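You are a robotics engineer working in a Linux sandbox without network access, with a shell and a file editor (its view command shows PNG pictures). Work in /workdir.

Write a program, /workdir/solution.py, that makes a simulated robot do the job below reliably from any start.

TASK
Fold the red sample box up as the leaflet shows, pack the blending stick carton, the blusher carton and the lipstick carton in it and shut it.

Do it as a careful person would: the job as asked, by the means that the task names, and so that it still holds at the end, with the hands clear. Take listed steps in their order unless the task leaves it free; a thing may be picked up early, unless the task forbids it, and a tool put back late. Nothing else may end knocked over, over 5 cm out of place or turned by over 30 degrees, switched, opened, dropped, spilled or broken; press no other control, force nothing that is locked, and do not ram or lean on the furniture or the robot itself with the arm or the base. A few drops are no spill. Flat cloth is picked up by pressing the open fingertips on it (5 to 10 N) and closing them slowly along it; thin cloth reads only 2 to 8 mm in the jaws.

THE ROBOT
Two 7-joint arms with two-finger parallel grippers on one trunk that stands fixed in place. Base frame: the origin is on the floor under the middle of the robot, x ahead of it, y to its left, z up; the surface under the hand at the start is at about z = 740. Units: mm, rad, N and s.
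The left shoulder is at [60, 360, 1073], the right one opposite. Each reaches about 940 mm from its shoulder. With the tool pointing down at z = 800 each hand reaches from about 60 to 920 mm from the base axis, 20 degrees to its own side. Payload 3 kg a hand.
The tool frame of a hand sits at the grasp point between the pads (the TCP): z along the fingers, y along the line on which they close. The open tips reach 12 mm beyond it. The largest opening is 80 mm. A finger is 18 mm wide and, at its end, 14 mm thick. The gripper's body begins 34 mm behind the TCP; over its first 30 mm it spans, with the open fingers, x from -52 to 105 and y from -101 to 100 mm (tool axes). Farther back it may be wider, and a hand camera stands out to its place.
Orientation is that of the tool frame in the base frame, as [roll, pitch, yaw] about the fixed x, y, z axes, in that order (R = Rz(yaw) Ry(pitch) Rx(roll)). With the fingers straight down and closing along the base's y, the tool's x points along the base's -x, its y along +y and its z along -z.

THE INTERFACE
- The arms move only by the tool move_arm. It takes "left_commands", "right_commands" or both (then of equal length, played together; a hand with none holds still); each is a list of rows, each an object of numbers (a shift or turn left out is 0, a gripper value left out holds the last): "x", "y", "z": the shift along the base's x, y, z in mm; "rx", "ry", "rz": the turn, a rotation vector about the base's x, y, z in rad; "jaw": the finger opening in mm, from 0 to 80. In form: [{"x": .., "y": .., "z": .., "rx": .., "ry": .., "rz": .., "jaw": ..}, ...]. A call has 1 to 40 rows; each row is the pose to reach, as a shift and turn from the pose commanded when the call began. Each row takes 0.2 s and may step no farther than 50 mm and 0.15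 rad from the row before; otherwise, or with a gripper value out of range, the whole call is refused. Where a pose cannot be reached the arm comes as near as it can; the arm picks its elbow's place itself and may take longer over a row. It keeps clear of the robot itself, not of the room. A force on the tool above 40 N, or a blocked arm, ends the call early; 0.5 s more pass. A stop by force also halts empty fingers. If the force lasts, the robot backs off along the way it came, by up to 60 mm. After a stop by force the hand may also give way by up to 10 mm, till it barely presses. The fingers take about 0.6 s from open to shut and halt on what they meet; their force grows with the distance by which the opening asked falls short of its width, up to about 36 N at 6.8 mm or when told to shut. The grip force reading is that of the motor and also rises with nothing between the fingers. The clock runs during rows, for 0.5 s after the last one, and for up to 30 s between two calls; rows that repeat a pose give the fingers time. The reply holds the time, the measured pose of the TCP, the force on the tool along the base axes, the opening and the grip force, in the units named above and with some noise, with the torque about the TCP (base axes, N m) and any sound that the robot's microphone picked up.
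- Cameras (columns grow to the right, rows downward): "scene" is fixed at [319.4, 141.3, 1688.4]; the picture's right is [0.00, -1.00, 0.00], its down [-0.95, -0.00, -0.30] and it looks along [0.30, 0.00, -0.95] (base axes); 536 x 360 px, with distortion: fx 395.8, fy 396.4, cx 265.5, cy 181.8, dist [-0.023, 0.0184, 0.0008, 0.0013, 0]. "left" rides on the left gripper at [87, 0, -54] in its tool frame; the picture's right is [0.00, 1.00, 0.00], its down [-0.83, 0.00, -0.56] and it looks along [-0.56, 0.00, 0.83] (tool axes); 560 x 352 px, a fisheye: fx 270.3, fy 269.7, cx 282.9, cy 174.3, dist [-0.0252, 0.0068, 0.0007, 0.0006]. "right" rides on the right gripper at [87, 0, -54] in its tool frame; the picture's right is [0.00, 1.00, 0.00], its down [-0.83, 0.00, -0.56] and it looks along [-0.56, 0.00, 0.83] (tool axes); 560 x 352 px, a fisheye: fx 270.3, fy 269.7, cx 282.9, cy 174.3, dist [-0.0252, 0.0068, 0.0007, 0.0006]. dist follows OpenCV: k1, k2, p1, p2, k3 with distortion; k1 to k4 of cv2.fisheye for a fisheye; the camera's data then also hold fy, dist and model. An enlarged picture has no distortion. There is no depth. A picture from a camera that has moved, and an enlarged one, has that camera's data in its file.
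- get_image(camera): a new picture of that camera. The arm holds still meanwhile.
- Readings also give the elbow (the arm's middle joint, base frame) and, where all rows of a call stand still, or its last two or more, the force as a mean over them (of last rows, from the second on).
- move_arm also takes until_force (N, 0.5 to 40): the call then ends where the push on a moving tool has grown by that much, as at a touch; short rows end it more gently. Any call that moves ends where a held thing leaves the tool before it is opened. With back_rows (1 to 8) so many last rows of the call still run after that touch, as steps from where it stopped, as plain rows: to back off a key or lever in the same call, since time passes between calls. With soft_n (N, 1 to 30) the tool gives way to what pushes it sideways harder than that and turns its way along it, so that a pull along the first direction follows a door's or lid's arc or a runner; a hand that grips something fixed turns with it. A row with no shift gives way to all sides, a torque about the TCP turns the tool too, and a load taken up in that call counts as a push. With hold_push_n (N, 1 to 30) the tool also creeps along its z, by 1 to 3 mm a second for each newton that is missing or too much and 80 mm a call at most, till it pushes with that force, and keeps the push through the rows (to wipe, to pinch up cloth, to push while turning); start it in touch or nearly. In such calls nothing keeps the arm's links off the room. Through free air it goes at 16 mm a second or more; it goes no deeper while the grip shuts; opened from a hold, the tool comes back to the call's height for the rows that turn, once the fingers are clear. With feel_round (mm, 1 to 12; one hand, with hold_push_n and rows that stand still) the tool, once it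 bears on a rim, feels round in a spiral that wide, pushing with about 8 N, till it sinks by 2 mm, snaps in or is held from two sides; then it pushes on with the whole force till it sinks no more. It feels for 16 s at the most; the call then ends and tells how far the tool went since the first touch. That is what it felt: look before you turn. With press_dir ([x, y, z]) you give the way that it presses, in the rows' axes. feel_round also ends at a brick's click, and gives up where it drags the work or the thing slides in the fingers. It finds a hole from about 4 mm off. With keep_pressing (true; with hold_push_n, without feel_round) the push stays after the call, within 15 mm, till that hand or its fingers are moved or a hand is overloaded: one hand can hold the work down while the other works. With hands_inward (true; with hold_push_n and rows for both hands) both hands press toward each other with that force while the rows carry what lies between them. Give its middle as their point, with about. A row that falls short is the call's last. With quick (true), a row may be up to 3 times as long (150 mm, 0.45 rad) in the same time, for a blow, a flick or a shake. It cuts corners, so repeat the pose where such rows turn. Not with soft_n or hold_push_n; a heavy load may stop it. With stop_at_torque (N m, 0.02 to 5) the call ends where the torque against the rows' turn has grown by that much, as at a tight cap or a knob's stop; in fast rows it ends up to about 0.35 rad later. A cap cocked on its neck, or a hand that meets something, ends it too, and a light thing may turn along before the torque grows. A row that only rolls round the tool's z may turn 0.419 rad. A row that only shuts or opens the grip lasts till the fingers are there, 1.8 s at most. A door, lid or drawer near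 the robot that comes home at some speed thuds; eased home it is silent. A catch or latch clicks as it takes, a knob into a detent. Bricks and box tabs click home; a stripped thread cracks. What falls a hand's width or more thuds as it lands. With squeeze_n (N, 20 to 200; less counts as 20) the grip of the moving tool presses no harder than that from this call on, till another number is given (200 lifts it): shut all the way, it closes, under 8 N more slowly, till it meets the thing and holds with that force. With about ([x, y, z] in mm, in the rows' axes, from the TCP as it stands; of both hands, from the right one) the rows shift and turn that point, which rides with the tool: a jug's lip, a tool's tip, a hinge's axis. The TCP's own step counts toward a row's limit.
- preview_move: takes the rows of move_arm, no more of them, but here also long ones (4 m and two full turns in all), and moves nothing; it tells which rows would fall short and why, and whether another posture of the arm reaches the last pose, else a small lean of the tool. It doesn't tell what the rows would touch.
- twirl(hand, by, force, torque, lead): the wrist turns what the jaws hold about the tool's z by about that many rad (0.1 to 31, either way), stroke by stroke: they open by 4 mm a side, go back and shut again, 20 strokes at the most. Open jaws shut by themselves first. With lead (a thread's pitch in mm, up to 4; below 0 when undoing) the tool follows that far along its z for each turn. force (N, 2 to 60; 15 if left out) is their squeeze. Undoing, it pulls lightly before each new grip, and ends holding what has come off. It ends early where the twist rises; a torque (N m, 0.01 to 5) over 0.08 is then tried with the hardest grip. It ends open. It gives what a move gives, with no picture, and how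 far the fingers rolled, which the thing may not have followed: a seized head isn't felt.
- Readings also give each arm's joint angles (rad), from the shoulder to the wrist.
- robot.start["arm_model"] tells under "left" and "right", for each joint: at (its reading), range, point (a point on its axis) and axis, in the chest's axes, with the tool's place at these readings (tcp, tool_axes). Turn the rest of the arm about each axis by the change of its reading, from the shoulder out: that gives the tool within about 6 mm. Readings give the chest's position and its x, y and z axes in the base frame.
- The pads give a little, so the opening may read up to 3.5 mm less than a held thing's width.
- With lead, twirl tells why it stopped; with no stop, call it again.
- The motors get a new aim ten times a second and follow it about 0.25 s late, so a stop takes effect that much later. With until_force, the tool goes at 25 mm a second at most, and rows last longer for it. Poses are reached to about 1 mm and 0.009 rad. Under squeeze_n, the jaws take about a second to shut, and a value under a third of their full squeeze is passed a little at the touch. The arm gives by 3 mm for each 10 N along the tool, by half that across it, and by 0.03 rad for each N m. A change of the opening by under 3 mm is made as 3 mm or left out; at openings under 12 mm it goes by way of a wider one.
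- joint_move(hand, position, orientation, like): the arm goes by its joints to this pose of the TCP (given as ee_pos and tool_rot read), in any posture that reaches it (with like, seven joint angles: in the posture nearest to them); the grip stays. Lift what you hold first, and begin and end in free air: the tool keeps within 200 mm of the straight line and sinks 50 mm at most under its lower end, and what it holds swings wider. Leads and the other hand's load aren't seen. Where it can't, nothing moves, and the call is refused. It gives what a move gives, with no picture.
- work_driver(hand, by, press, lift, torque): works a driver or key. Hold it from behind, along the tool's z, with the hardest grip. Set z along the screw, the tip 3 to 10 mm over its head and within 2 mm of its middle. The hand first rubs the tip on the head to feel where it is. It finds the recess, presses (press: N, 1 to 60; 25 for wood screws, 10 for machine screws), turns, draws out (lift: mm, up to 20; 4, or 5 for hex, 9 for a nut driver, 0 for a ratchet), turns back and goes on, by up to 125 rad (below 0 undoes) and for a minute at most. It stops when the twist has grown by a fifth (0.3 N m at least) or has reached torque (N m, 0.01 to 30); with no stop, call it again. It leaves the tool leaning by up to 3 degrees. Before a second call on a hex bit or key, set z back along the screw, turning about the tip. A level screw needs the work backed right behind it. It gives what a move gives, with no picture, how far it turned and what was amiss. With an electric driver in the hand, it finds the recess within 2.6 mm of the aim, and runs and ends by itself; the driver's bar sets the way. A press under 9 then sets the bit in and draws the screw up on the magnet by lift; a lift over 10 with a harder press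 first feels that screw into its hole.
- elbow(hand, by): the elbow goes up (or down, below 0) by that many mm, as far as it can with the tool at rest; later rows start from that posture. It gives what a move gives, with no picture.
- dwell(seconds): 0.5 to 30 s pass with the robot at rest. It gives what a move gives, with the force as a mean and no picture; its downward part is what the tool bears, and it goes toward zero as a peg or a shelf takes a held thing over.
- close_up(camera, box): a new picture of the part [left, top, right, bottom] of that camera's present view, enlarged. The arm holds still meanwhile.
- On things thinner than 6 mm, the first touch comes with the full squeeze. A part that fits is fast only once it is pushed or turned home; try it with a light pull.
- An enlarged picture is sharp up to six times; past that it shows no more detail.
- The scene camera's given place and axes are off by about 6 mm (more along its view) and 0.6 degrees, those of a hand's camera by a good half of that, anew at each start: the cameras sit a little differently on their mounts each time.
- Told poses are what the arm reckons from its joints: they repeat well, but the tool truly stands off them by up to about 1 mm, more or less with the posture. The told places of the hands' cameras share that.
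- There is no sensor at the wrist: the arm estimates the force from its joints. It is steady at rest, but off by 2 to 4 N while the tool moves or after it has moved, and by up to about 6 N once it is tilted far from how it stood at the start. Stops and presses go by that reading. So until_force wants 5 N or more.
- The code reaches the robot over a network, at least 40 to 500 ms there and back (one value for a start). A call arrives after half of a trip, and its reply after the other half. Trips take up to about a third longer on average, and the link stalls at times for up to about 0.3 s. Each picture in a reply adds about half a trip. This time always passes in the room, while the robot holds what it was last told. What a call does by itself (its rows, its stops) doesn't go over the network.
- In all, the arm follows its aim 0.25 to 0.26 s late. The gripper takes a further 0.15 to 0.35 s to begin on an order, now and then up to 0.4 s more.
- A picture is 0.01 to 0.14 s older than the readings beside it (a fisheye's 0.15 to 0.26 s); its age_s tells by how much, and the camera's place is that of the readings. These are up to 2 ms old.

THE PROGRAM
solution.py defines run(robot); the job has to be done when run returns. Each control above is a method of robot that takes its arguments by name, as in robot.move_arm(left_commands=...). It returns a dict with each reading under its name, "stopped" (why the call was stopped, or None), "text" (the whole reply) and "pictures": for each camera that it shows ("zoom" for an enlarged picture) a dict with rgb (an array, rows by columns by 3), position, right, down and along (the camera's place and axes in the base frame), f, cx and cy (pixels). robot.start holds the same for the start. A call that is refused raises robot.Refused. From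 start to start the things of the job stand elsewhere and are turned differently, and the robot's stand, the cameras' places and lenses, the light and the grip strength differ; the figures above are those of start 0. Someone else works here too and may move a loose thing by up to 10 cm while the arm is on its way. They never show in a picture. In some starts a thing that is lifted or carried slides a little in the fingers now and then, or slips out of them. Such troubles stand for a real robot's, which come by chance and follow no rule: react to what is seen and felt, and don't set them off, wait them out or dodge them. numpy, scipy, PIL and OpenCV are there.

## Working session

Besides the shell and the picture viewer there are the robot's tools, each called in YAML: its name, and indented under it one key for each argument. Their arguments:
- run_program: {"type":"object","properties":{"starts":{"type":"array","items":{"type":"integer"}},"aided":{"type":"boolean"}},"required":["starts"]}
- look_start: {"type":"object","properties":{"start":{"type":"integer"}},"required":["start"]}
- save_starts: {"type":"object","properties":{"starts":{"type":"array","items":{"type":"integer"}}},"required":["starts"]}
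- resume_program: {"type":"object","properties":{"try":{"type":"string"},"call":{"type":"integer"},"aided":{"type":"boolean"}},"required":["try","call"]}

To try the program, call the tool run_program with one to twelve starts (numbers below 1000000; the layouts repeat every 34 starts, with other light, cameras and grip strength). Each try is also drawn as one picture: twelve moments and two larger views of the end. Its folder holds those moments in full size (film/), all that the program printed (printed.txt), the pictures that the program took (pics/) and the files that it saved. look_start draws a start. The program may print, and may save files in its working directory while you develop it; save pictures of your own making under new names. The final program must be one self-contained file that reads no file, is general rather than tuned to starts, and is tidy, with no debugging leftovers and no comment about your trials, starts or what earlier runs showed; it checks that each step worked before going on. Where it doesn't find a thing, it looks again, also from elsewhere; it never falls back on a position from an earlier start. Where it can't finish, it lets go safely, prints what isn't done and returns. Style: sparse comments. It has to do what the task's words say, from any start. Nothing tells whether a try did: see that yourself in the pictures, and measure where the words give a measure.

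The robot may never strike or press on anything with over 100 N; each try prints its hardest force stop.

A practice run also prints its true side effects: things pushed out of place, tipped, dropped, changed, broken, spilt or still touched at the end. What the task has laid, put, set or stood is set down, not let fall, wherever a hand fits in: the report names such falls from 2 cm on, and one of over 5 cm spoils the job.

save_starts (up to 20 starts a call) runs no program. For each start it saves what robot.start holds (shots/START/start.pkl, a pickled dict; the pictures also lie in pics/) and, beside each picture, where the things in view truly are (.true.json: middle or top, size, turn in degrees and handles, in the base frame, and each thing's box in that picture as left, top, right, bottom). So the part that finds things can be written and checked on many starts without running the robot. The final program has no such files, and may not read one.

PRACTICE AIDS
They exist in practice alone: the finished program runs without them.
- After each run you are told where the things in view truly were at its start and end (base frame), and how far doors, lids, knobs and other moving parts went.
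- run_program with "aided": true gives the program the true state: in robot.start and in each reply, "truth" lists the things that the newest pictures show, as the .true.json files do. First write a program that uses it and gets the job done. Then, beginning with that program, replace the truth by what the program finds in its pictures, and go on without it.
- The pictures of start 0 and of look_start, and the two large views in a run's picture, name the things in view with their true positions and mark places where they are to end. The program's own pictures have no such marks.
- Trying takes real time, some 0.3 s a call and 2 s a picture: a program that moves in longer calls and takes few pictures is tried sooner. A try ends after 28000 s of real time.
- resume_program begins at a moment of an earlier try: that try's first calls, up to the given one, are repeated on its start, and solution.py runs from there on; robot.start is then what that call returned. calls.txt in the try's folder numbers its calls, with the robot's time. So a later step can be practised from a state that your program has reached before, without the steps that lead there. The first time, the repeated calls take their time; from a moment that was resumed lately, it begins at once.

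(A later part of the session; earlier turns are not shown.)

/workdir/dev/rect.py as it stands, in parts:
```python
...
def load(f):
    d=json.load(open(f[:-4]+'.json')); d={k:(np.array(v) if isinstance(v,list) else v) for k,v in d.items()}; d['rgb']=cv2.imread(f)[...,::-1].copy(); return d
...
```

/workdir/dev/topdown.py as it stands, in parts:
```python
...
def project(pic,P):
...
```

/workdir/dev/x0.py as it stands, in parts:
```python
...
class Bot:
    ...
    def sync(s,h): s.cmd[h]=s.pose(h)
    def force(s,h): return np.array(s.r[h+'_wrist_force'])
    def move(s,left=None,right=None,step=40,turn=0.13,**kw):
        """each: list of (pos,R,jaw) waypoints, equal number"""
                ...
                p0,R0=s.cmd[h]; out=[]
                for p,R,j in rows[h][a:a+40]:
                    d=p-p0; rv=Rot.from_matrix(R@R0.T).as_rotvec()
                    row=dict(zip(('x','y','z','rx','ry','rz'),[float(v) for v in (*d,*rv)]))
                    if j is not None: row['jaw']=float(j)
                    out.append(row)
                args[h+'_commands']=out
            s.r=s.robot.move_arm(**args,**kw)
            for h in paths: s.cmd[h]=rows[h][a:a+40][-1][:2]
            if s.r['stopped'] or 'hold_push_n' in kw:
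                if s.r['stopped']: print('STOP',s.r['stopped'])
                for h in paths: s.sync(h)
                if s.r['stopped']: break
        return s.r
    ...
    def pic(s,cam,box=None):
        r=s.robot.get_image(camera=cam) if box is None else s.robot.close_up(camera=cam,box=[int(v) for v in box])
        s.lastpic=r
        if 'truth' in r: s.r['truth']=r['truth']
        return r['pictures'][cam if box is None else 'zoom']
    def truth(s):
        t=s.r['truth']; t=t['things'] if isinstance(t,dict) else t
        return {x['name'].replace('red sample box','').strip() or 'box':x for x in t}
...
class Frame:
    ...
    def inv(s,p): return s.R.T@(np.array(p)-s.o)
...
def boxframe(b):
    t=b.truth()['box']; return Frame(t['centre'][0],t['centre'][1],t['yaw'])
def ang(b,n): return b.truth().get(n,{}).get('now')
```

```bash
cd /workdir && python3 -c "import matplotlib" ; python3 -c "import mujoco"; cat > dev/model.py <<'EOF'
import numpy as np, cv2, itertools
from scipy.spatial import ConvexHull, cKDTree
from scipy.spatial.transform import Rotation as Rot
def Rz(a): return Rot.from_euler('z',a,degrees=True).as_matrix()
def Ry(a): return Rot.from_euler('y',a,degrees=True).as_matrix()
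def Rx(a): return Rot.from_euler('x',a,degrees=True).as_matrix()
DOWN=np.diag([-1.,1,-1])
def V(*a): return np.array(a,float)
def cyl(r,z0,z1,c=(0,0)): return np.array([(c[0]+r*np.cos(a),c[1]+r*np.sin(a),z) for a in np.arange(12)*np.pi/6 for z in (z0,z1)])
def hand_parts(w):
    P={}
    for s,n in ((1,'f+'),(-1,'f-')):
        pts=[(x,y,z) for x in (-9,9) for y,z in ((0,9),(14.5,9),(0,-6))]+[(x,y,12) for x in (-6,6) for y in (0,13.5)]
        P[n+'tip']=np.array([(x,s*(y+w/2),z) for x,y,z in pts])
        pts=[(x,y,z) for x in (-9,9) for y,z in ((7,9),(14.5,9))]+[(x,y,z) for x in (-10.5,10.5) for y,z in ((26.4,-24),(26.4,-36),(4,-24),(4,-36))]
        P[n]=np.array([(x,s*(y+w/2),z) for x,y,z in pts])
    P['body']=np.array([(sx*x,sy*y,z) for sx in (-1,1) for sy in (-1,1) for x,y,z in ((19,100,-34),(22,102,-45),(27,100,-92),(32,40,-100),(32,30,-126))])
    Rc=np.array([[0,1,0],[-.83,0,-.56],[-.56,0,.83]]).T
    P['cam']=np.array([V(87,0,-54)+Rc@V(x,y,z) for x in (-14,14) for y in (-14,14) for z in (-24,2)])
    P['stalk']=np.array([(x,y,z+dz) for x,z in ((30,-92),(92,-68)) for y in (-5,5) for dz in (-5,5)])
    P['l7']=cyl(45,-100,-157)
    P['knob']=np.vstack([cyl(22,-108,-150,(45,-45)),cyl(30,-108,-150)])
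    P['l6']=cyl(56,-157,-275)
    return P
def hand(p,R,w): return {k:v@R.T+p for k,v in hand_parts(w).items()}
T=2.8
def mirror(p): return [(-x,y) for x,y in p]
_side=[(91.5,-53.2),(134.7,-53.2),(134.7,53.2),(91.5,53.2)]
_fe=[(94.5,-53.2),(94.5,-107.5),(123,-107.5),(133,-88),(133,-53.2)]
_be=[(94.5,53.2),(133,53.2),(133,83),(123,102.5),(94.5,102.5)]
_w=[(86.8,105),(93,106.5),(100,111),(108,120),(116,132),(122,144),(122,182),(86.8,195.5)]
PANELS={'base':(None,None,None,[(-91.5,-56.5),(91.5,-56.5),(91.5,56.5),(-91.5,56.5)]),
'rs':('base',(91.5,0),(0,-1),_side),'ls':('base',(-91.5,0),(0,1),mirror(_side)),
'rfe':('rs',(0,-53.2),(-1,0),_fe),'lfe':('ls',(0,-53.2),(-1,0),mirror(_fe)),
'rbe':('rs',(0,53.2),(1,0),_be),'lbe':('ls',(0,53.2),(1,0),mirror(_be)),
'fw':('base',(0,-56.5),(-1,0),[(-92.7,-56.5),(-92.7,-99.5),(92.7,-99.5),(92.7,-56.5)]),
'wt':('fw',(0,-99.5),(-1,0),[(-88.5,-99.5),(-88.5,-106.2),(88.5,-106.2),(88.5,-99.5)]),
'iw':('wt',(0,-106.2),(-1,0),[(-88.5,-106.2),(-86,-146),(-66,-149),(66,-149),(86,-146),(88.5,-106.2)]),
'bw':('base',(0,56.5),(1,0),[(-91.5,56.5),(91.5,56.5),(91.5,99.7),(-91.5,99.7)]),
'l':('bw',(0,99.7),(1,0),[(-87.5,99.7),(87.5,99.7),(87.5,202.9),(-87.5,202.9)]),
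'lf':('l',(0,202.9),(1,0),[(-82,202.9),(82,202.9),(71,237),(-71,237)]),
'rlw':('l',(86.8,0),(0,-1),_w),'llw':('l',(-86.8,0),(0,1),mirror(_w))}
def tf(name,A):
    par,piv,ax,_=PANELS[name]
    if par is None: return np.eye(3),np.zeros(3)
    R0,t0=tf(par,A); R=Rot.from_rotvec(V(*ax,0)*np.radians(A.get(name,0))).as_matrix(); c=V(*piv,T/2)
    return R0@R,R0@(c-R@c)+t0
def box(A):
    o={}
    for n,(_,_,_,poly) in PANELS.items():
        R,t=tf(n,A); o[n]=np.array([(x,y,z) for x,y in poly for z in (0,T)])@R.T+t
    return o
def dist(A,B,it=60):
    """GJK-like distance of two convex hulls (0 when they meet)"""
    from scipy.optimize import nnls
    D=(A[:,None]-B[None]).reshape(-1,3)
    k=1e3
    w,_=nnls(np.vstack([D.T,k*np.ones(len(D))]),V(0,0,0,k),maxiter=2000)
    return float(np.linalg.norm(w@D/w.sum()))
def clear(H,G,lim=25):
    o=[]
    for a,A in H.items():
        for b,B in G.items():
            if np.linalg.norm(np.maximum(0,np.maximum(A.min(0)-B.max(0),B.min(0)-A.max(0))))>lim: continue
            d=dist(A,B)
            if d<lim: o.append((round(d,1),a,b))
    return sorted(o)
def at(pt,R,local=(0,0,12)): return V(*pt)-R@V(*local)
def draw(sets,views=((0,0),(90,0),(0,90),(35,30)),S=1.3,size=420,c=(0,0,80)):
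    ims=[]
    for az,el in views:
        M=Rx(el-90)@Rz(-az); im=np.full((size,size,3),255,np.uint8); faces=[]
        for parts,col in sets:
            for P in parts.values():
                Q=(P-V(*c))@M.T; h=ConvexHull(Q)
                for s,e in zip(h.simplices,h.equations):
                    if e[2]>0: faces.append((Q[s],e,col))
        zb=np.full((size,size),-1e9); Y,X=np.mgrid[:size,:size]; X=(X-size/2)/S; Y=(size/2-Y)/S
        for q,e,col in faces:
            if e[2]<1e-3: continue
            m=np.zeros((size,size),np.uint8); cv2.fillConvexPoly(m,np.round(np.c_[q[:,0]*S+size/2,size/2-q[:,1]*S]).astype(np.int32),1)
            ii=np.nonzero(m); z=np.clip(-(e[3]+e[0]*X[ii]+e[1]*Y[ii])/e[2],q[:,2].min(),q[:,2].max()); k=z>zb[ii]; ii=(ii[0][k],ii[1][k]); zb[ii]=z[k]
            im[ii]=np.array(col)*(0.55+0.45*abs(e[:3]@V(.3,.5,.81)))
        ed=(np.abs(cv2.Laplacian(np.clip(zb,-500,500),cv2.CV_64F))>3); im[ed]=im[ed]//2
        ims.append(im)
    return np.hstack(ims)
RED,GREY,BLUE=(60,60,230),(200,200,200),(240,190,140)
EOF
cat > dev/t1.py <<'EOF'
from model import *
R0=Rz(90)@DOWN
for nm,RL,pt in [('a',Ry(-10)@Rx(-30)@Rz(-90)@DOWN,(30,35,2.8)),('b',Rx(-35)@Rz(-90)@DOWN,(40,30,2.8)),('c',Rz(-30)@Ry(-35)@DOWN,(10,30,2.8))]:
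  for th in (0,45,90):
    a=np.radians(th)
    Hr=hand(at((91.5+43*np.cos(a),-25,43*np.sin(a)),R0,(0,-40,12)),R0,80); Hl=hand(at(pt,RL),RL,0)
    print(nm,th,clear(Hr,Hl)[:3],RL[:,0].round(1))
EOF
cd dev && python3 t1.py
```

```text
a 0 [] [ 0.1  0.9 -0.5]
a 45 [] [ 0.1  0.9 -0.5]
a 90 [] [ 0.1  0.9 -0.5]
b 0 [] [-0.   0.8 -0.6]
b 45 [] [-0.   0.8 -0.6]
b 90 [] [-0.   0.8 -0.6]
c 0 [(13.3, 'body', 'body'), (22.2, 'body', 'f-')] [-0.7  0.4 -0.6]
c 45 [(13.6, 'body', 'body')] [-0.7  0.4 -0.6]
c 90 [(0.0, 'body', 'body'), (19.7, 'f+', 'body'), (21.1, 'body', 'l7')] [-0.7  0.4 -0.6]Traceback (most recent call last):
  File "<string>", line 1, in <module>
    import matplotlib
ModuleNotFoundError: No module named 'matplotlib'
```

```bash
cd /workdir && python3 -c "
import importlib.metadata as m
print(sorted((d.metadata['Name'],d.version) for d in m.distributions()))"
cat dev/x0.py > solution.py; cat >> solution.py <<'EOF'
def run(robot):
    b=Bot(robot); F=boxframe(b)
    R0=Ry(2.2)@Rz(90)@DOWN; o=(0,-40,12)
    RL=Rx(-30)@Rz(-90)@DOWN
    def rep(tag):
        t=b.truth()['box']; print(tag,'ang',ang(b,'right side'),'box',F.inv(t['centre']).round(0).tolist(),t['tilt'],'F',b.force('right').tolist(),b.force('left').tolist())
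    b.move(left=[F.at((30,30,70),RL,j=0)],right=[F.at((140,-20,60),R0,o,80)])
    b.move(left=[F.at((30,30,12),RL)],right=[F.at((140,-20,6),R0,o)]); b.sync('left'); b.sync('right'); b.pic('right')
    b.move(left=[F.at((30,30,6),RL)],right=[F.at((140,-20,0),R0,o)],step=2)
    b.move(left=[F.at((30,30,0),RL)],step=2); rep('down')
    b.move(right=[F.at((128,-20,0),R0,o)],step=1.5); rep('push')
    for th in (4,8,15,25,35,45,60,75,90):
        a=np.radians(th)
        b.move(right=[F.at((91.5+37*np.cos(a),-20,0.6+40*np.sin(a)),R0,o)],step=2); rep(th)
    b.move(right=[F.at((91.5,-20,30),R0,o),F.at((135,-20,30),R0,o)],step=4); rep('off')
    b.r=robot.dwell(seconds=20); rep('wait')
EOF
```

```text
[('PyOpenGL', '3.1.10'), ('absl-py', '2.2.2'), ('etils', '1.12.0'), ('fsspec', '2024.12.0'), ('glfw', '2.10.0'), ('importlib_resources', '6.4.4'), ('mujoco', '3.10.0'), ('numpy', '2.3.5'), ('opencv-python-headless', '4.12.0.88'), ('pillow', '12.3.0'), ('scipy', '1.16.1'), ('typing_extensions', '4.15.0'), ('zipp', '3.21.0')]
```

run_program:
  starts: [30]
  aided: true

```text
start 30: the program ran to its end; ended at 44 s after 18 calls; force stops 0; side effects: none; picture: runs/011_start30/film.png
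truly, at the start (base frame, mm): red sample box middle [597.0, -58.0, 741.0], turned -93.0 degrees; blending stick carton middle [604.0, 255.0, 750.0], turned -19.0 degrees; red sample box inside top [599.0, -58.0, 743.0], turned -93.0 degrees; blusher carton middle [673.0, -306.0, 749.0], turned -168.0 degrees; lipstick carton middle [579.0, -345.0, 751.0], turned 42.0 degrees; red sample box left front ear middle [523.0, 59.0, 741.0], turned to -0.0 degrees (shut 90.0, open 0.0); red sample box left side middle [603.0, 55.0, 741.0], turned to 0.0 degrees (shut 90.0, open 0.0); gold applicator head middle [607.0, 344.0, 762.0], turned -78.0 degrees; red sample box right front ear middle [511.0, -167.0, 741.0], turned to -0.0 degrees (shut 90.0, open 0.0); red sample box left back ear middle [680.0, 51.0, 741.0], turned to 0.0 degrees (shut 90.0, open 0.0); red sample box right side middle [592.0, -171.0, 741.0], turned to 0.0 degrees (shut 90.0, open 0.0); gold applicator head middle [688.0, 347.0, 762.0], turned -96.0 degrees; gold applicator head middle [605.0, 408.0, 762.0], turned -91.0 degrees; red sample box front wall middle [519.0, -54.0, 741.0], turned to -0.0 degrees (shut 90.0, open 0.0); red sample box wall top middle [494.0, -53.0, 741.0], turned to -0.0 degrees (shut 90.0, open 0.0); red sample box left lid wing middle [756.0, 36.0, 741.0], turned to 0.0 degrees (shut 90.0, open 0.0)
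truly, at the end (base frame, mm): red sample box middle [597.0, -58.0, 741.0], turned -93.0 degrees; blending stick carton middle [604.0, 255.0, 750.0], turned -19.0 degrees; red sample box inside top [599.0, -58.0, 743.0], turned -93.0 degrees; blusher carton middle [673.0, -306.0, 749.0], turned -168.0 degrees; lipstick carton middle [579.0, -345.0, 751.0], turned 42.0 degrees; red sample box left side middle [603.0, 55.0, 741.0], turned to 0.0 degrees (shut 90.0, open 0.0); red sample box right front ear middle [511.0, -167.0, 741.0], turned to -0.0 degrees (shut 90.0, open 0.0); red sample box right side middle [592.0, -171.0, 741.0], turned to 0.0 degrees (shut 90.0, open 0.0); red sample box left back ear middle [680.0, 51.0, 741.0], turned to 0.0 degrees (shut 90.0, open 0.0); red sample box back wall middle [675.0, -62.0, 741.0], turned to -0.0 degrees (shut 90.0, open 0.0); red sample box front wall middle [519.0, -54.0, 741.0], turned to -0.0 degrees (shut 90.0, open 0.0); red sample box left front ear middle [523.0, 59.0, 741.0], turned to -0.0 degrees (shut 90.0, open 0.0); red sample box wall top middle [494.0, -53.0, 741.0], turned to -0.0 degrees (shut 90.0, open 0.0); red sample box right back ear middle [669.0, -175.0, 741.0], turned to 0.0 degrees (shut 90.0, open 0.0); red sample box inner wall middle [470.0, -52.0, 741.0], turned to -0.0 degrees (shut 90.0, open 0.0); red sample box left lid wing middle [756.0, 36.0, 741.0], turned to 0.0 degrees (shut 90.0, open 0.0)
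truly, parts that move: red sample box left front ear turns from 90 (shut) to 0 (open) degrees: -0 at the start, -0 to -0 on the way, -0 at the end; red sample box left side turns from 90 (shut) to 0 (open) degrees: 0 at the start, 0 to 0 on the way, 0 at the end; red sample box right front ear turns from 90 (shut) to 0 (open) degrees: -0 at the start, -0 to -0 on the way, -0 at the end; red sample box left back ear turns from 90 (shut) to 0 (open) degrees: 0 at the start, 0 to 0 on the way, 0 at the end; red sample box right side turns from 90 (shut) to 0 (open) degrees: 0 at the start, 0 to 0 on the way, 0 at the end; red sample box front wall turns from 90 (shut) to 0 (open) degrees: -0 at the start, -0 to -0 on the way, -0 at the end; red sample box wall top turns from 90 (shut) to 0 (open) degrees: -0 at the start, -0 to -0 on the way, -0 at the end; red sample box left lid wing turns from 90 (shut) to 0 (open) degrees: 0 at the start, 0 to 0 on the way, 0 at the end
down ang 0.0 box [0.0, 0.0, 1.0] 0 F [2.3, 0.9, 0.7] [0.6, 0.3, -1.5]
push ang 0.0 box [0.0, 0.0, 1.0] 0 F [2.3, 1.1, 0.8] [0.5, 0.4, -1.4]
4 ang 0.0 box [0.0, 0.0, 1.0] 0 F [2.8, 0.0, -0.3] [0.7, 0.5, -1.5]
8 ang 0.0 box [0.0, 0.0, 1.0] 0 F [1.3, 0.4, -0.6] [1.7, 0.8, -1.0]
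15 ang 0.0 box [0.0, 0.0, 1.0] 0 F [1.3, 0.7, -0.5] [1.7, 0.9, -1.1]
25 ang 0.0 box [0.0, 0.0, 1.0] 0 F [1.5, 0.7, -0.4] [1.8, 0.9, -1.1]
35 ang 0.0 box [0.0, 0.0, 1.0] 0 F [1.1, 0.6, -0.4] [1.8, 0.9, -1.1]
45 ang 0.0 box [0.0, 0.0, 1.0] 0 F [1.3, 0.8, -0.2] [1.6, 0.9, -1.1]
60 ang 0.0 box [0.0, 0.0, 1.0] 0 F [1.4, 0.6, -0.3] [1.5, 0.9, -1.1]
75 ang 0.0 box [0.0, 0.0, 1.0] 0 F [1.3, 0.2, -0.3] [1.6, 0.9, -1.1]
90 ang 0.0 box [0.0, 0.0, 1.0] 0 F [1.4, 0.6, -0.4] [1.5, 0.9, -1.3]
off ang 0.0 box [0.0, 0.0, 1.0] 0 F [1.5, 2.5, 0.4] [0.4, 0.8, -0.1]
wait ang 0.0 box [0.0, 0.0, 1.0] 0 F [2.1, 2.3, 0.3] [0.4, 0.8, -0.2]
```

View /workdir/runs/011_start30/film.png

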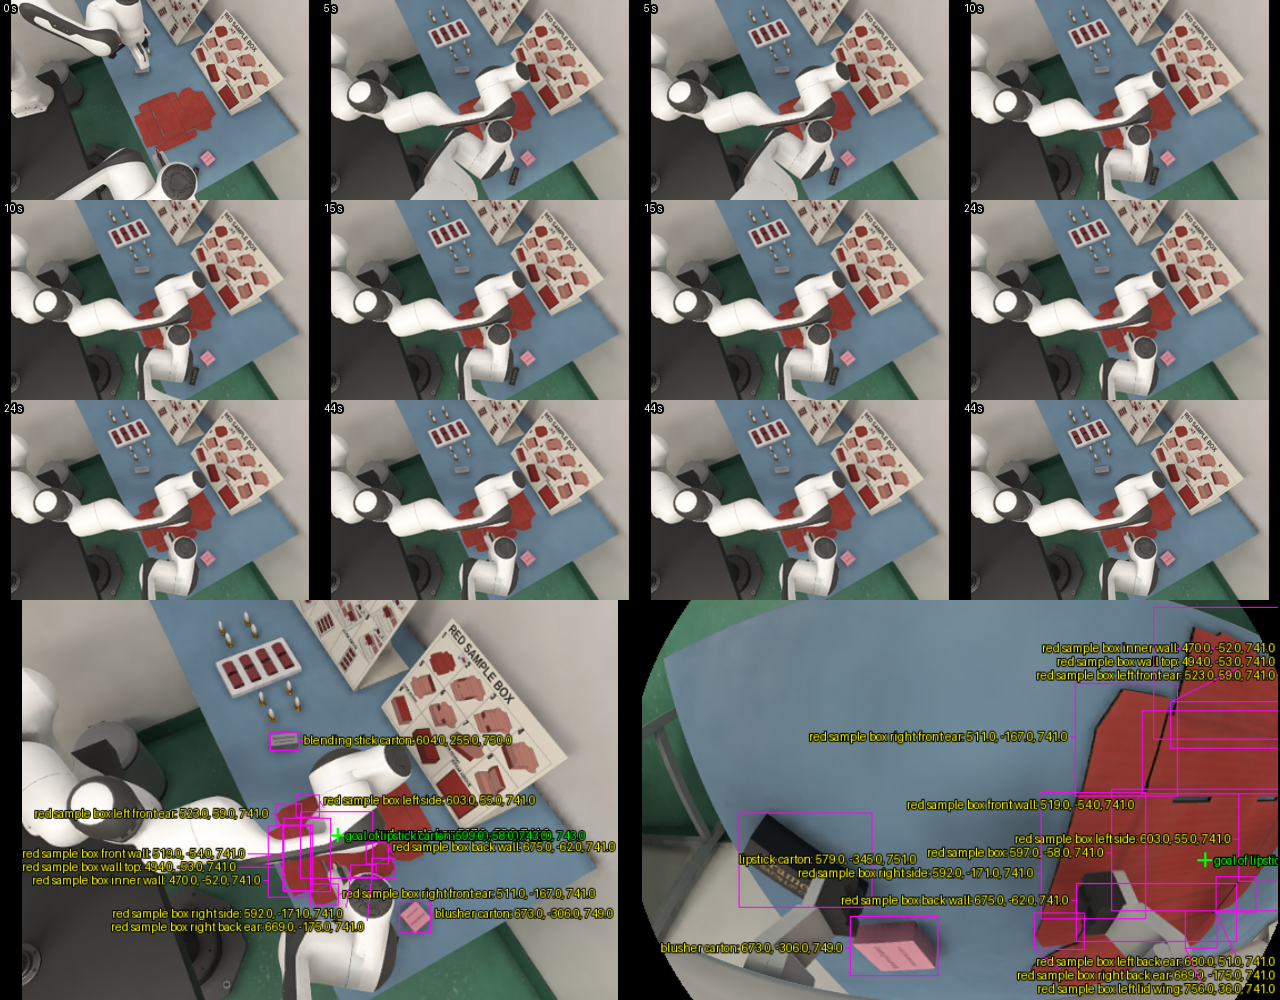

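```bash
cd /workdir; cat runs/011_start30/calls.txt | head -8
```

```text
1 5.1 s move_arm
2 6.2 s move_arm
3 6.3 s get_image
4 8.2 s move_arm
5 9.1 s move_arm
6 10.3 s move_arm
7 11.5 s move_arm
8 12.4 s move_arm
```

```bash
cd /workdir && python3 - <<'EOF'
s=open('dev/x0.py').read()
s=s.replace("""            for h in paths: s.cmd[h]=rows[h][a:a+40][-1][:2]
""","""            for h in paths: s.cmd[h]=rows[h][a:a+40][-1][:2]
            extra=[l for l in s.r['text'].split('\\n') if not l.startswith(('left_','right_','clock','chest','left joints','right joints'))]
            if extra: print('TEXT',extra)
""")
open('dev/x0.py','w').write(s)
s=open('solution.py').read(); s=s[s.index('def run('):]
s=s.replace("RL=Rx(-30)@Rz(-90)@DOWN","RL=Ry(-10)@Rx(30)@Rz(90)@DOWN").replace("(30,30,","(20,-30,").replace(",-20,",",20,")
open('solution.py','w').write(open('dev/x0.py').read()+s)
EOF
```

```text
(no output)
```

run_program:
  starts: [30]
  aided: true

```text
start 30: the program ran to its end; ended at 45 s after 17 calls; force stops 1, the hardest at 41 N; side effects: sample box is still touched; picture: runs/012_start30/film.png
truly, at the start (base frame, mm): red sample box middle [597.0, -58.0, 741.0], turned -93.0 degrees; blending stick carton middle [604.0, 255.0, 750.0], turned -19.0 degrees; red sample box inside top [599.0, -58.0, 743.0], turned -93.0 degrees; blusher carton middle [673.0, -306.0, 749.0], turned -168.0 degrees; lipstick carton middle [579.0, -345.0, 751.0], turned 42.0 degrees; red sample box left front ear middle [523.0, 59.0, 741.0], turned to -0.0 degrees (shut 90.0, open 0.0); red sample box left side middle [603.0, 55.0, 741.0], turned to 0.0 degrees (shut 90.0, open 0.0); gold applicator head middle [607.0, 344.0, 762.0], turned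 -78.0 degrees; red sample box right front ear middle [511.0, -167.0, 741.0], turned to -0.0 degrees (shut 90.0, open 0.0); red sample box left back ear middle [680.0, 51.0, 741.0], turned to 0.0 degrees (shut 90.0, open 0.0); red sample box right side middle [592.0, -171.0, 741.0], turned to 0.0 degrees (shut 90.0, open 0.0); gold applicator head middle [688.0, 347.0, 762.0], turned -96.0 degrees; gold applicator head middle [605.0, 408.0, 762.0], turned -91.0 degrees; red sample box front wall middle [519.0, -54.0, 741.0], turned to -0.0 degrees (shut 90.0, open 0.0); red sample box wall top middle [494.0, -53.0, 741.0], turned to -0.0 degrees (shut 90.0, open 0.0); red sample box left lid wing middle [756.0, 36.0, 741.0], turned to 0.0 degrees (shut 90.0, open 0.0)
truly, at the end (base frame, mm): red sample box middle [596.0, -64.0, 741.0], turned -93.0 degrees; blending stick carton middle [604.0, 255.0, 750.0], turned -19.0 degrees; red sample box inside top [598.0, -64.0, 743.0], turned -93.0 degrees; blusher carton middle [673.0, -306.0, 749.0], turned -168.0 degrees; lipstick carton middle [579.0, -345.0, 751.0], turned 42.0 degrees; red sample box right side middle [591.0, -177.0, 742.0], turned to 0.1 degrees (shut 90.0, open 0.0); red sample box front wall middle [518.0, -60.0, 742.0], turned to 0.0 degrees (shut 90.0, open 0.0); red sample box right back ear middle [668.0, -181.0, 742.0], turned to 0.0 degrees (shut 90.0, open 0.0); red sample box wall top middle [493.0, -59.0, 742.0], turned to -0.0 degrees (shut 90.0, open 0.0); red sample box inner wall middle [469.0, -57.0, 742.0], turned to -0.0 degrees (shut 90.0, open 0.0); red sample box back wall middle [675.0, -68.0, 741.0], turned to 0.0 degrees (shut 90.0, open 0.0); red sample box right front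 ear middle [511.0, -173.0, 742.0], turned to 0.0 degrees (shut 90.0, open 0.0); red sample box left side middle [602.0, 49.0, 742.0], turned to 0.1 degrees (shut 90.0, open 0.0); red sample box left front ear middle [522.0, 53.0, 742.0], turned to 0.0 degrees (shut 90.0, open 0.0); red sample box right lid wing middle [745.0, -174.0, 742.0], turned to 0.0 degrees (shut 90.0, open 0.0); red sample box left back ear middle [680.0, 45.0, 742.0], turned to 0.1 degrees (shut 90.0, open 0.0)
truly, parts that move: red sample box left front ear turns from 90 (shut) to 0 (open) degrees: -0 at the start, -0 to 0.1 on the way, 0 at the end; red sample box left side turns from 90 (shut) to 0 (open) degrees: 0 at the start, 0 to 0.1 on the way, 0.1 at the end; red sample box right front ear turns from 90 (shut) to 0 (open) degrees: -0 at the start, -0 to -0 on the way, 0 at the end; red sample box left back ear turns from 90 (shut) to 0 (open) degrees: 0 at the start, 0 to 0.1 on the way, 0.1 at the end; red sample box right side turns from 90 (shut) to 0 (open) degrees: 0 at the start, 0 to 0.1 on the way, 0.1 at the end; red sample box front wall turns from 90 (shut) to 0 (open) degrees: -0 at the start, -0 to 0.1 on the way, 0 at the end; red sample box wall top turns from 90 (shut) to 0 (open) degrees: -0 at the start, -0 to -0 on the way, -0 at the end; red sample box left lid wing turns from 90 (shut) to 0 (open) degrees: 0 at the start, 0 to 0 on the way, 0 at the end
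TEXT ['stops so far: 1, the hardest at 41 N', 'stopped in row 3 (left hand): the force on the tool passed its limit at 41 N (the readings are from after the stop) (hand on the other arm); the commanded pose is now the measured one']
STOP stopped in row 3 (left hand): the force on the tool passed its limit at 41 N (the readings are from after the stop) (hand on the other arm); the commanded pose is now the measured one
down ang 0.1 box [2.0, -1.0, 1.0] 0 F [2.4, -0.6, 1.7] [0.1, 1.6, 5.1]
TEXT ['stops so far: 1, the hardest at 41 N']
push ang 0.1 box [-1.0, 1.0, 1.0] 0 F [-0.8, -14.4, 4.5] [0.4, 8.3, 5.0]
TEXT ['stops so far: 1, the hardest at 41 N']
4 ang 0.1 box [-1.0, 1.0, 1.0] 0 F [1.2, -10.2, -1.3] [0.9, 9.6, 5.1]
TEXT ['stops so far: 1, the hardest at 41 N']
8 ang 0.1 box [-1.0, 1.0, 1.0] 0 F [2.5, -9.4, -4.6] [0.7, 11.1, 7.3]
TEXT ['stops so far: 1, the hardest at 41 N']
15 ang 0.1 box [-2.0, 1.0, 1.0] 0 F [1.0, -10.1, -4.8] [0.5, 10.8, 7.0]
TEXT ['stops so far: 1, the hardest at 41 N']
25 ang 0.1 box [-2.0, 1.0, 2.0] 0 F [1.0, -11.9, -4.8] [1.8, 13.5, 7.0]
TEXT ['stops so far: 1, the hardest at 41 N']
35 ang 0.1 box [-2.0, 1.0, 2.0] 0 F [0.8, -13.2, -6.0] [1.5, 13.5, 8.4]
TEXT ['stops so far: 1, the hardest at 41 N']
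45 ang 0.1 box [-2.0, 2.0, 1.0] 0 F [1.0, -15.4, -7.4] [0.8, 16.1, 8.1]
TEXT ['stops so far: 1, the hardest at 41 N']
60 ang 0.1 box [-3.0, 2.0, 1.0] 0 F [1.4, -18.7, -7.9] [0.5, 22.8, 9.8]
TEXT ['stops so far: 1, the hardest at 41 N']
75 ang 0.1 box [-3.0, 2.0, 2.0] 0 F [1.3, -26.5, -10.2] [1.3, 28.2, 9.8]
TEXT ['stops so far: 1, the hardest at 41 N']
90 ang 0.1 box [-3.0, 2.0, 2.0] 0 F [-0.2, -34.1, -10.6] [0.9, 35.4, 9.0]
TEXT ['stops so far: 1, the hardest at 41 N']
off ang 0.1 box [6.0, -1.0, 1.0] 0 F [2.1, -1.1, -1.9] [1.7, 3.8, 5.1]
wait ang 0.1 box [6.0, -1.0, 1.0] 0 F [2.2, -1.0, -1.8] [1.8, 3.7, 5.3]
```

```bash
cd /workdir && python3 - <<'EOF'
s=open('dev/x0.py').read()
s=s.replace("'left joints','right joints'))]","'left joints','right joints','stop'))]")
open('dev/x0.py','w').write(s)
s=open('solution.py').read(); s=s[s.index('def run('):]
s=s.replace("RL=Ry(-10)@Rx(30)@Rz(90)@DOWN","RL=Ry(-25)@DOWN").replace("(20,-30,","(-52,0,").replace(",20,",",0,").replace("Ry(2.2)","Ry(2.7)").replace("o=(0,-40,12)","o=(0,-30,12)").replace("o,80)","o,60)").replace("F.at((-52,0,0),RL)","F.at((-52,0,-2),RL)")
open('solution.py','w').write(open('dev/x0.py').read()+s)
EOF
cat > dev/arm.py <<'EOF'
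from model import *
import pickle
AM=pickle.load(open('/workdir/shots/0/start.pkl','rb'))['arm_model']
CH=V(0,0,1073)
def rot(a,t):
    K=np.array([[0,-a[2],a[1]],[a[2],0,-a[0]],[-a[1],a[0],0]]); return np.eye(3)+np.sin(t)*K+(1-np.cos(t))*K@K
def fk(h,q):
    m=AM[h]; R=np.eye(3); t=np.zeros(3); P=[];A=[]
    for p,a,d in zip(m['point'],m['axis'],np.array(q)-m['at']):
        p=V(*p); a=V(*a); a/=np.linalg.norm(a); P.append(R@p+t+CH); A.append(R@a)
        Ri=rot(a,d); t=t+R@(p-Ri@p); R=R@Ri
    return R@m['tcp']+t+CH,R@np.array(m['tool_axes']).T,np.array(P),np.array(A)
Q0=V(0.1,0,0.0,2.3,0,0.85,0.1)
def ik(h,p,R,q=None,it=60,pull=0.15):
    lo,hi=np.array(AM[h]['range']).T
    q=Q0.copy() if q is None else np.array(q,float)
    for i in range(it):
        t,Rt,P,A=fk(h,q); e=np.r_[(p-t)/300,Rot.from_matrix(R@Rt.T).as_rotvec()]
        J=np.vstack([np.cross(A,t-P).T/300,A.T]); Ji=J.T@np.linalg.inv(J@J.T+1e-4*np.eye(6))
        g=-(q-(lo+hi)/2)/((hi-lo)/2); g=g*np.abs(g)**4*2; g[2]+=-q[2]*0.5
        dq=Ji@e+(np.eye(7)-Ji@J)@g*(pull if i<it-8 else 0); dq*=min(1,0.3/np.abs(dq).max()); q=np.clip(q+dq,lo,hi)
    return q,np.linalg.norm(e[:3])*300,np.degrees(np.linalg.norm(e[3:])),np.minimum(q-lo,hi-q).min()
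def tube(a,b,r):
    d=(b-a)/np.linalg.norm(b-a); u=np.cross(d,V(.3,.5,.8)); u/=np.linalg.norm(u); v=np.cross(d,u)
    return np.array([c+r*(u*np.cos(t)+v*np.sin(t)) for c in (a,b) for t in np.arange(10)*np.pi/5])
def links(h,q):
    t,R,P,A=fk(h,q); W=P[5]; s=A[5]*(-1 if h=='left' else 1); f=A[4]*(-1 if h=='left' else 1); z=R[:,2]
    return {'l6b':np.vstack([tube(W-s*47,W+s*50,48),tube(t-z*160,t-z*285,48)]),'l5a':tube(W+s*40,W+s*128,50),
            'l5b':np.vstack([tube(W+s*70,W+s*128,40),tube(W-f*190,W-f*260,56)]),'l4':tube(W-f*260,P[3],60),'l3':tube(P[3]-A[3]*100,P[3]+A[3]*100,58)}
def full(h,p,R,w,q=None):
    if q is None:
        q=Q0.copy(); yaw=np.arctan2(-R[1,0],-R[0,0]); q0=ik(h,p,DOWN)[0]
        best=None
        for k in (0,1,-1):
            q=q0.copy(); q[6]+= (yaw+2*np.pi*k)*(1 if h=='left' else -1); q[6]=np.clip(q[6],-3.6,2.0); r=ik(h,p,R,q)
            if best is None or (r[1]+r[2]-r[3])<(best[1]+best[2]-best[3]): best=r
            if best[1]<1 and best[3]>0.3: break
        r=best
    else: r=ik(h,p,R,q)
    H=hand(p,R,w); del H['l6']
    if h=='left': H['knob']=(hand_parts(w)['knob']*V(1,-1,1))@R.T+p
    H.update(links(h,r[0])); return H,r
if __name__=='__main__':
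    for h,p,q in (('left',V(426.3,560,1051.8),[-0.22,-0.386,-0.267,2.513,-0.117,1.004,-0.405]),('right',V(417.5,-390.3,1054.6),[0.117,-0.586,-0.192,2.672,-0.12,1.049,0.016])):
        print(fk(h,q)[0].round(1),ik(h,p,DOWN)[0].round(2),q)
    s=pickle.load(open('/workdir/shots/0/start.pkl','rb'))
    import sys; from topdown import project
    pic=s['pictures']['scene']; im=cv2.resize(pic['rgb'][...,::-1],None,fx=2.5,fy=2.5)
    for h in ('left','right'):
        q=s[h+'_joint angles']; t,R,_,_=fk(h,q); H=hand(t,R,80); del H['l6']; H.update(links(h,q))
        if h=='left': H['knob']=(hand_parts(80)['knob']*V(1,-1,1))@R.T+t
        for k,P in H.items(): cv2.polylines(im,[cv2.convexHull(((project(pic,P)+.5)*2.5).astype(np.int32))],True,(0,200,255) if k[0]=='l' else (255,0,0),1)
    cv2.imwrite('/workdir/pics/m.png',im)
EOF
cd dev; python3 arm.py
```

```text
[ 426.8  559.9 1052.2] [-0.43 -0.37 -0.06  2.52 -0.03  1.   -0.48] [-0.22, -0.386, -0.267, 2.513, -0.117, 1.004, -0.405]
[ 417.5 -389.9 1054.3] [-0.06 -0.58 -0.02  2.67 -0.01  1.04 -0.07] [0.117, -0.586, -0.192, 2.672, -0.12, 1.049, 0.016]
```

View /workdir/pics/m.png

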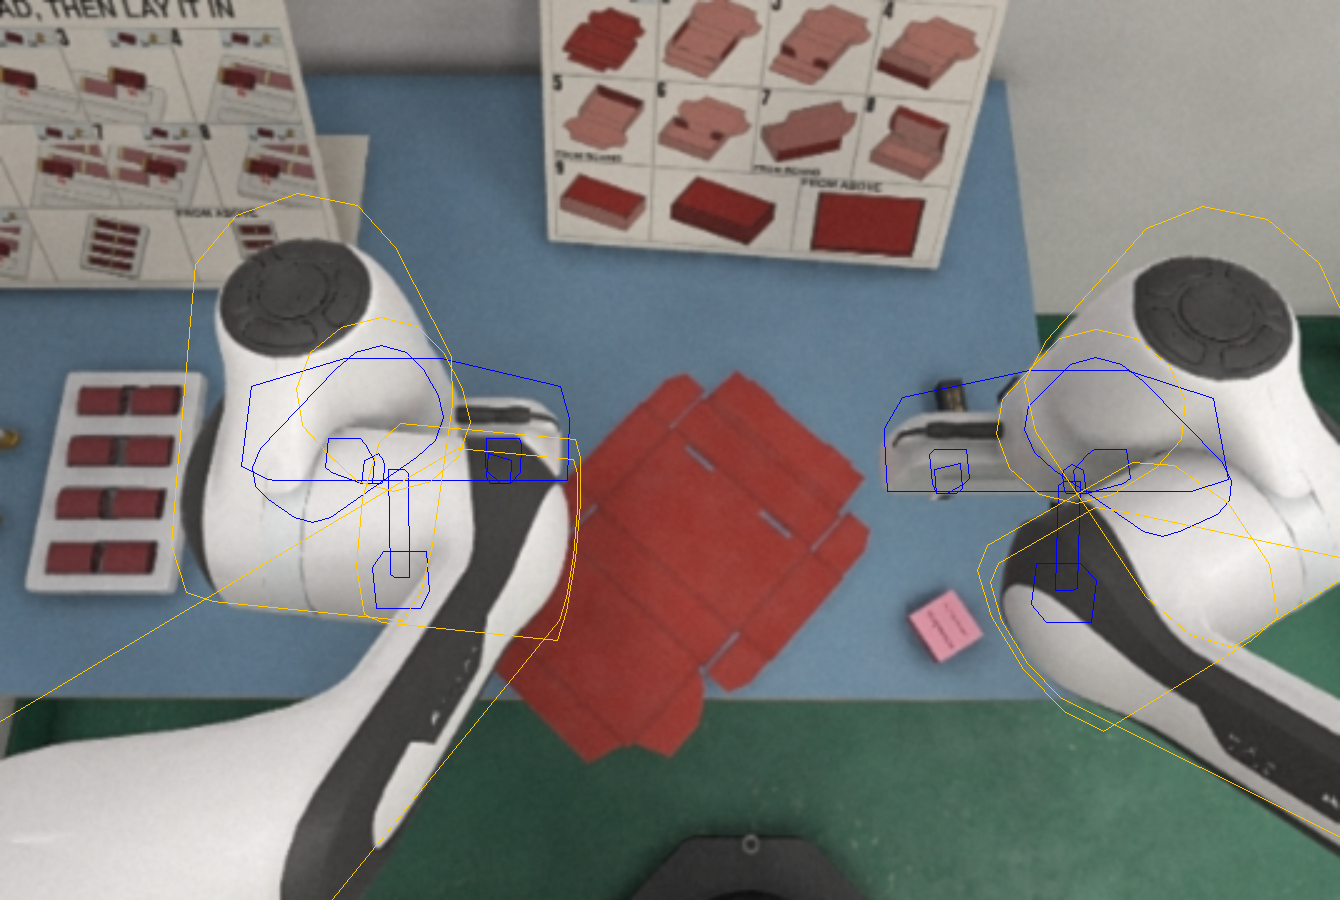

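run_program:
  starts: [30]
  aided: true

```text
start 30: the program ran to its end; ended at 45 s after 17 calls; force stops 0; side effects: sample box is still touched; picture: runs/013_start30/film.png
truly, at the start (base frame, mm): red sample box middle [597.0, -58.0, 741.0], turned -93.0 degrees; blending stick carton middle [604.0, 255.0, 750.0], turned -19.0 degrees; red sample box inside top [599.0, -58.0, 743.0], turned -93.0 degrees; blusher carton middle [673.0, -306.0, 749.0], turned -168.0 degrees; lipstick carton middle [579.0, -345.0, 751.0], turned 42.0 degrees; red sample box left front ear middle [523.0, 59.0, 741.0], turned to -0.0 degrees (shut 90.0, open 0.0); red sample box left side middle [603.0, 55.0, 741.0], turned to 0.0 degrees (shut 90.0, open 0.0); gold applicator head middle [607.0, 344.0, 762.0], turned -78.0 degrees; red sample box right front ear middle [511.0, -167.0, 741.0], turned to -0.0 degrees (shut 90.0, open 0.0); red sample box left back ear middle [680.0, 51.0, 741.0], turned to 0.0 degrees (shut 90.0, open 0.0); red sample box right side middle [592.0, -171.0, 741.0], turned to 0.0 degrees (shut 90.0, open 0.0); gold applicator head middle [688.0, 347.0, 762.0], turned -96.0 degrees; gold applicator head middle [605.0, 408.0, 762.0], turned -91.0 degrees; red sample box front wall middle [519.0, -54.0, 741.0], turned to -0.0 degrees (shut 90.0, open 0.0); red sample box wall top middle [494.0, -53.0, 741.0], turned to -0.0 degrees (shut 90.0, open 0.0); red sample box left lid wing middle [756.0, 36.0, 741.0], turned to 0.0 degrees (shut 90.0, open 0.0)
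truly, at the end (base frame, mm): red sample box middle [599.0, -58.0, 741.0], turned -93.0 degrees; blending stick carton middle [604.0, 255.0, 750.0], turned -19.0 degrees; red sample box inside top [601.0, -58.0, 743.0], turned -93.0 degrees; blusher carton middle [673.0, -306.0, 749.0], turned -168.0 degrees; lipstick carton middle [579.0, -345.0, 751.0], turned 42.0 degrees; red sample box right side middle [594.0, -165.0, 756.0], turned to 43.5 degrees (shut 90.0, open 0.0); red sample box left side middle [605.0, 55.0, 742.0], turned to 0.1 degrees (shut 90.0, open 0.0); red sample box right front ear middle [513.0, -161.0, 756.0], turned to -0.0 degrees (shut 90.0, open 0.0); red sample box right back ear middle [671.0, -169.0, 756.0], turned to 0.0 degrees (shut 90.0, open 0.0); red sample box left back ear middle [682.0, 51.0, 742.0], turned to 0.1 degrees (shut 90.0, open 0.0); red sample box back wall middle [677.0, -62.0, 742.0], turned to 0.2 degrees (shut 90.0, open 0.0); red sample box left front ear middle [525.0, 59.0, 742.0], turned to 0.0 degrees (shut 90.0, open 0.0); red sample box front wall middle [521.0, -54.0, 742.0], turned to 0.0 degrees (shut 90.0, open 0.0); red sample box wall top middle [496.0, -52.0, 742.0], turned to -0.0 degrees (shut 90.0, open 0.0); red sample box inner wall middle [472.0, -51.0, 742.0], turned to -0.0 degrees (shut 90.0, open 0.0); red sample box left lid wing middle [758.0, 37.0, 742.0], turned to -0.0 degrees (shut 90.0, open 0.0)
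truly, parts that move: red sample box left front ear turns from 90 (shut) to 0 (open) degrees: -0 at the start, -0 to -0 on the way, 0 at the end; red sample box left side turns from 90 (shut) to 0 (open) degrees: 0 at the start, 0 to 0.1 on the way, 0.1 at the end; red sample box right front ear turns from 90 (shut) to 0 (open) degrees: -0 at the start, -0 to -0 on the way, -0 at the end; red sample box left back ear turns from 90 (shut) to 0 (open) degrees: 0 at the start, 0 to 0.1 on the way, 0.1 at the end; red sample box right side turns from 90 (shut) to 0 (open) degrees: 0 at the start, 0 to 87.9 on the way, 43.5 at the end; red sample box front wall turns from 90 (shut) to 0 (open) degrees: -0 at the start, -0 to -0 on the way, 0 at the end; red sample box wall top turns from 90 (shut) to 0 (open) degrees: -0 at the start, -0 to -0 on the way, -0 at the end; red sample box left lid wing turns from 90 (shut) to 0 (open) degrees: 0 at the start, 0 to 0 on the way, -0 at the end
down ang 0.0 box [0.0, 0.0, 1.0] 0 F [2.8, 1.0, 2.0] [-5.4, 2.0, 21.6]
push ang -0.0 box [-0.0, 1.0, 1.0] 0 F [1.0, -11.5, 4.6] [-4.2, 2.4, 20.5]
4 ang 1.6 box [-0.0, 1.0, 1.0] 0 F [2.0, -8.2, 0.1] [-3.9, 3.0, 20.5]
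8 ang 5.4 box [-0.0, 1.0, 1.0] 0 F [2.5, -8.7, 0.1] [-4.5, 3.4, 21.1]
15 ang 11.8 box [-0.0, 1.0, 1.0] 0 F [0.6, -9.3, -1.7] [-3.7, 3.5, 20.4]
25 ang 21.3 box [-1.0, 1.0, 1.0] 0 F [1.2, -9.8, 0.1] [-4.0, 4.0, 20.9]
35 ang 32.4 box [-1.0, 1.0, 1.0] 0 F [-0.7, -9.7, 1.2] [-3.1, 3.7, 20.0]
45 ang 42.3 box [-1.0, 2.0, 1.0] 0 F [2.4, -8.6, 2.7] [-3.2, 3.5, 19.9]
60 ang 58.4 box [-1.0, 2.0, 1.0] 0 F [0.8, -5.2, 5.6] [-2.9, 3.6, 20.0]
75 ang 73.7 box [-1.0, 2.0, 1.0] 0 F [-0.1, -4.4, 7.1] [-2.7, 3.4, 19.7]
90 ang 87.9 box [-1.0, 2.0, 1.0] 0 F [0.0, -2.5, 6.7] [-2.8, 3.8, 19.8]
off ang 43.5 box [-1.0, 2.0, 1.0] 0 F [2.9, 1.3, -0.6] [-2.9, 3.7, 20.0]
wait ang 43.5 box [-0.0, 2.0, 1.0] 0 F [3.2, 1.5, -0.6] [-1.4, 2.2, 19.6]
```

```bash
cd /workdir
cat dev/x0.py > solution.py; cat >> solution.py <<'EOF'
def run(robot):
    b=Bot(robot); F=boxframe(b)
    R=Ry(20)@Rz(180)@DOWN
    def rep(tag):
        t=b.truth()['box']; print(tag,'ang',ang(b,'right side'),'box',F.inv(t['centre']).round(0).tolist(),t['tilt'],'F',b.force('right').tolist())
    def P(th,r=33):
        a=np.radians(th); n=V(np.sin(a),0,-np.cos(a))
        return F.at(V(91.5+r*np.cos(a),0,1.4+r*np.sin(a))+n*(1.4+8.5),R,(0,0,4),0)
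    b.move(right=[F.at((160,0,70),Rz(90)@DOWN),F.at((160,0,70),R,j=0),F.at((150,0,10),R)])
    for th in (90,90,110,130,150,165):
        b.move(right=[P(a) for a in np.arange(50,th+1,5)],step=4); rep(f'at {th}')
        b.move(right=[P(a) for a in np.arange(th,39,-5)],step=4); rep('  rest')
    b.move(right=[P(a) for a in np.arange(50,131,5)],step=4); rep(f'hold')
    b.r=robot.dwell(seconds=20)
    b.move(right=[P(a) for a in np.arange(130,39,-5)],step=4); rep('  rest')
    b.r=robot.dwell(seconds=30); rep('wait')
EOF
```

```text
(no output)
```

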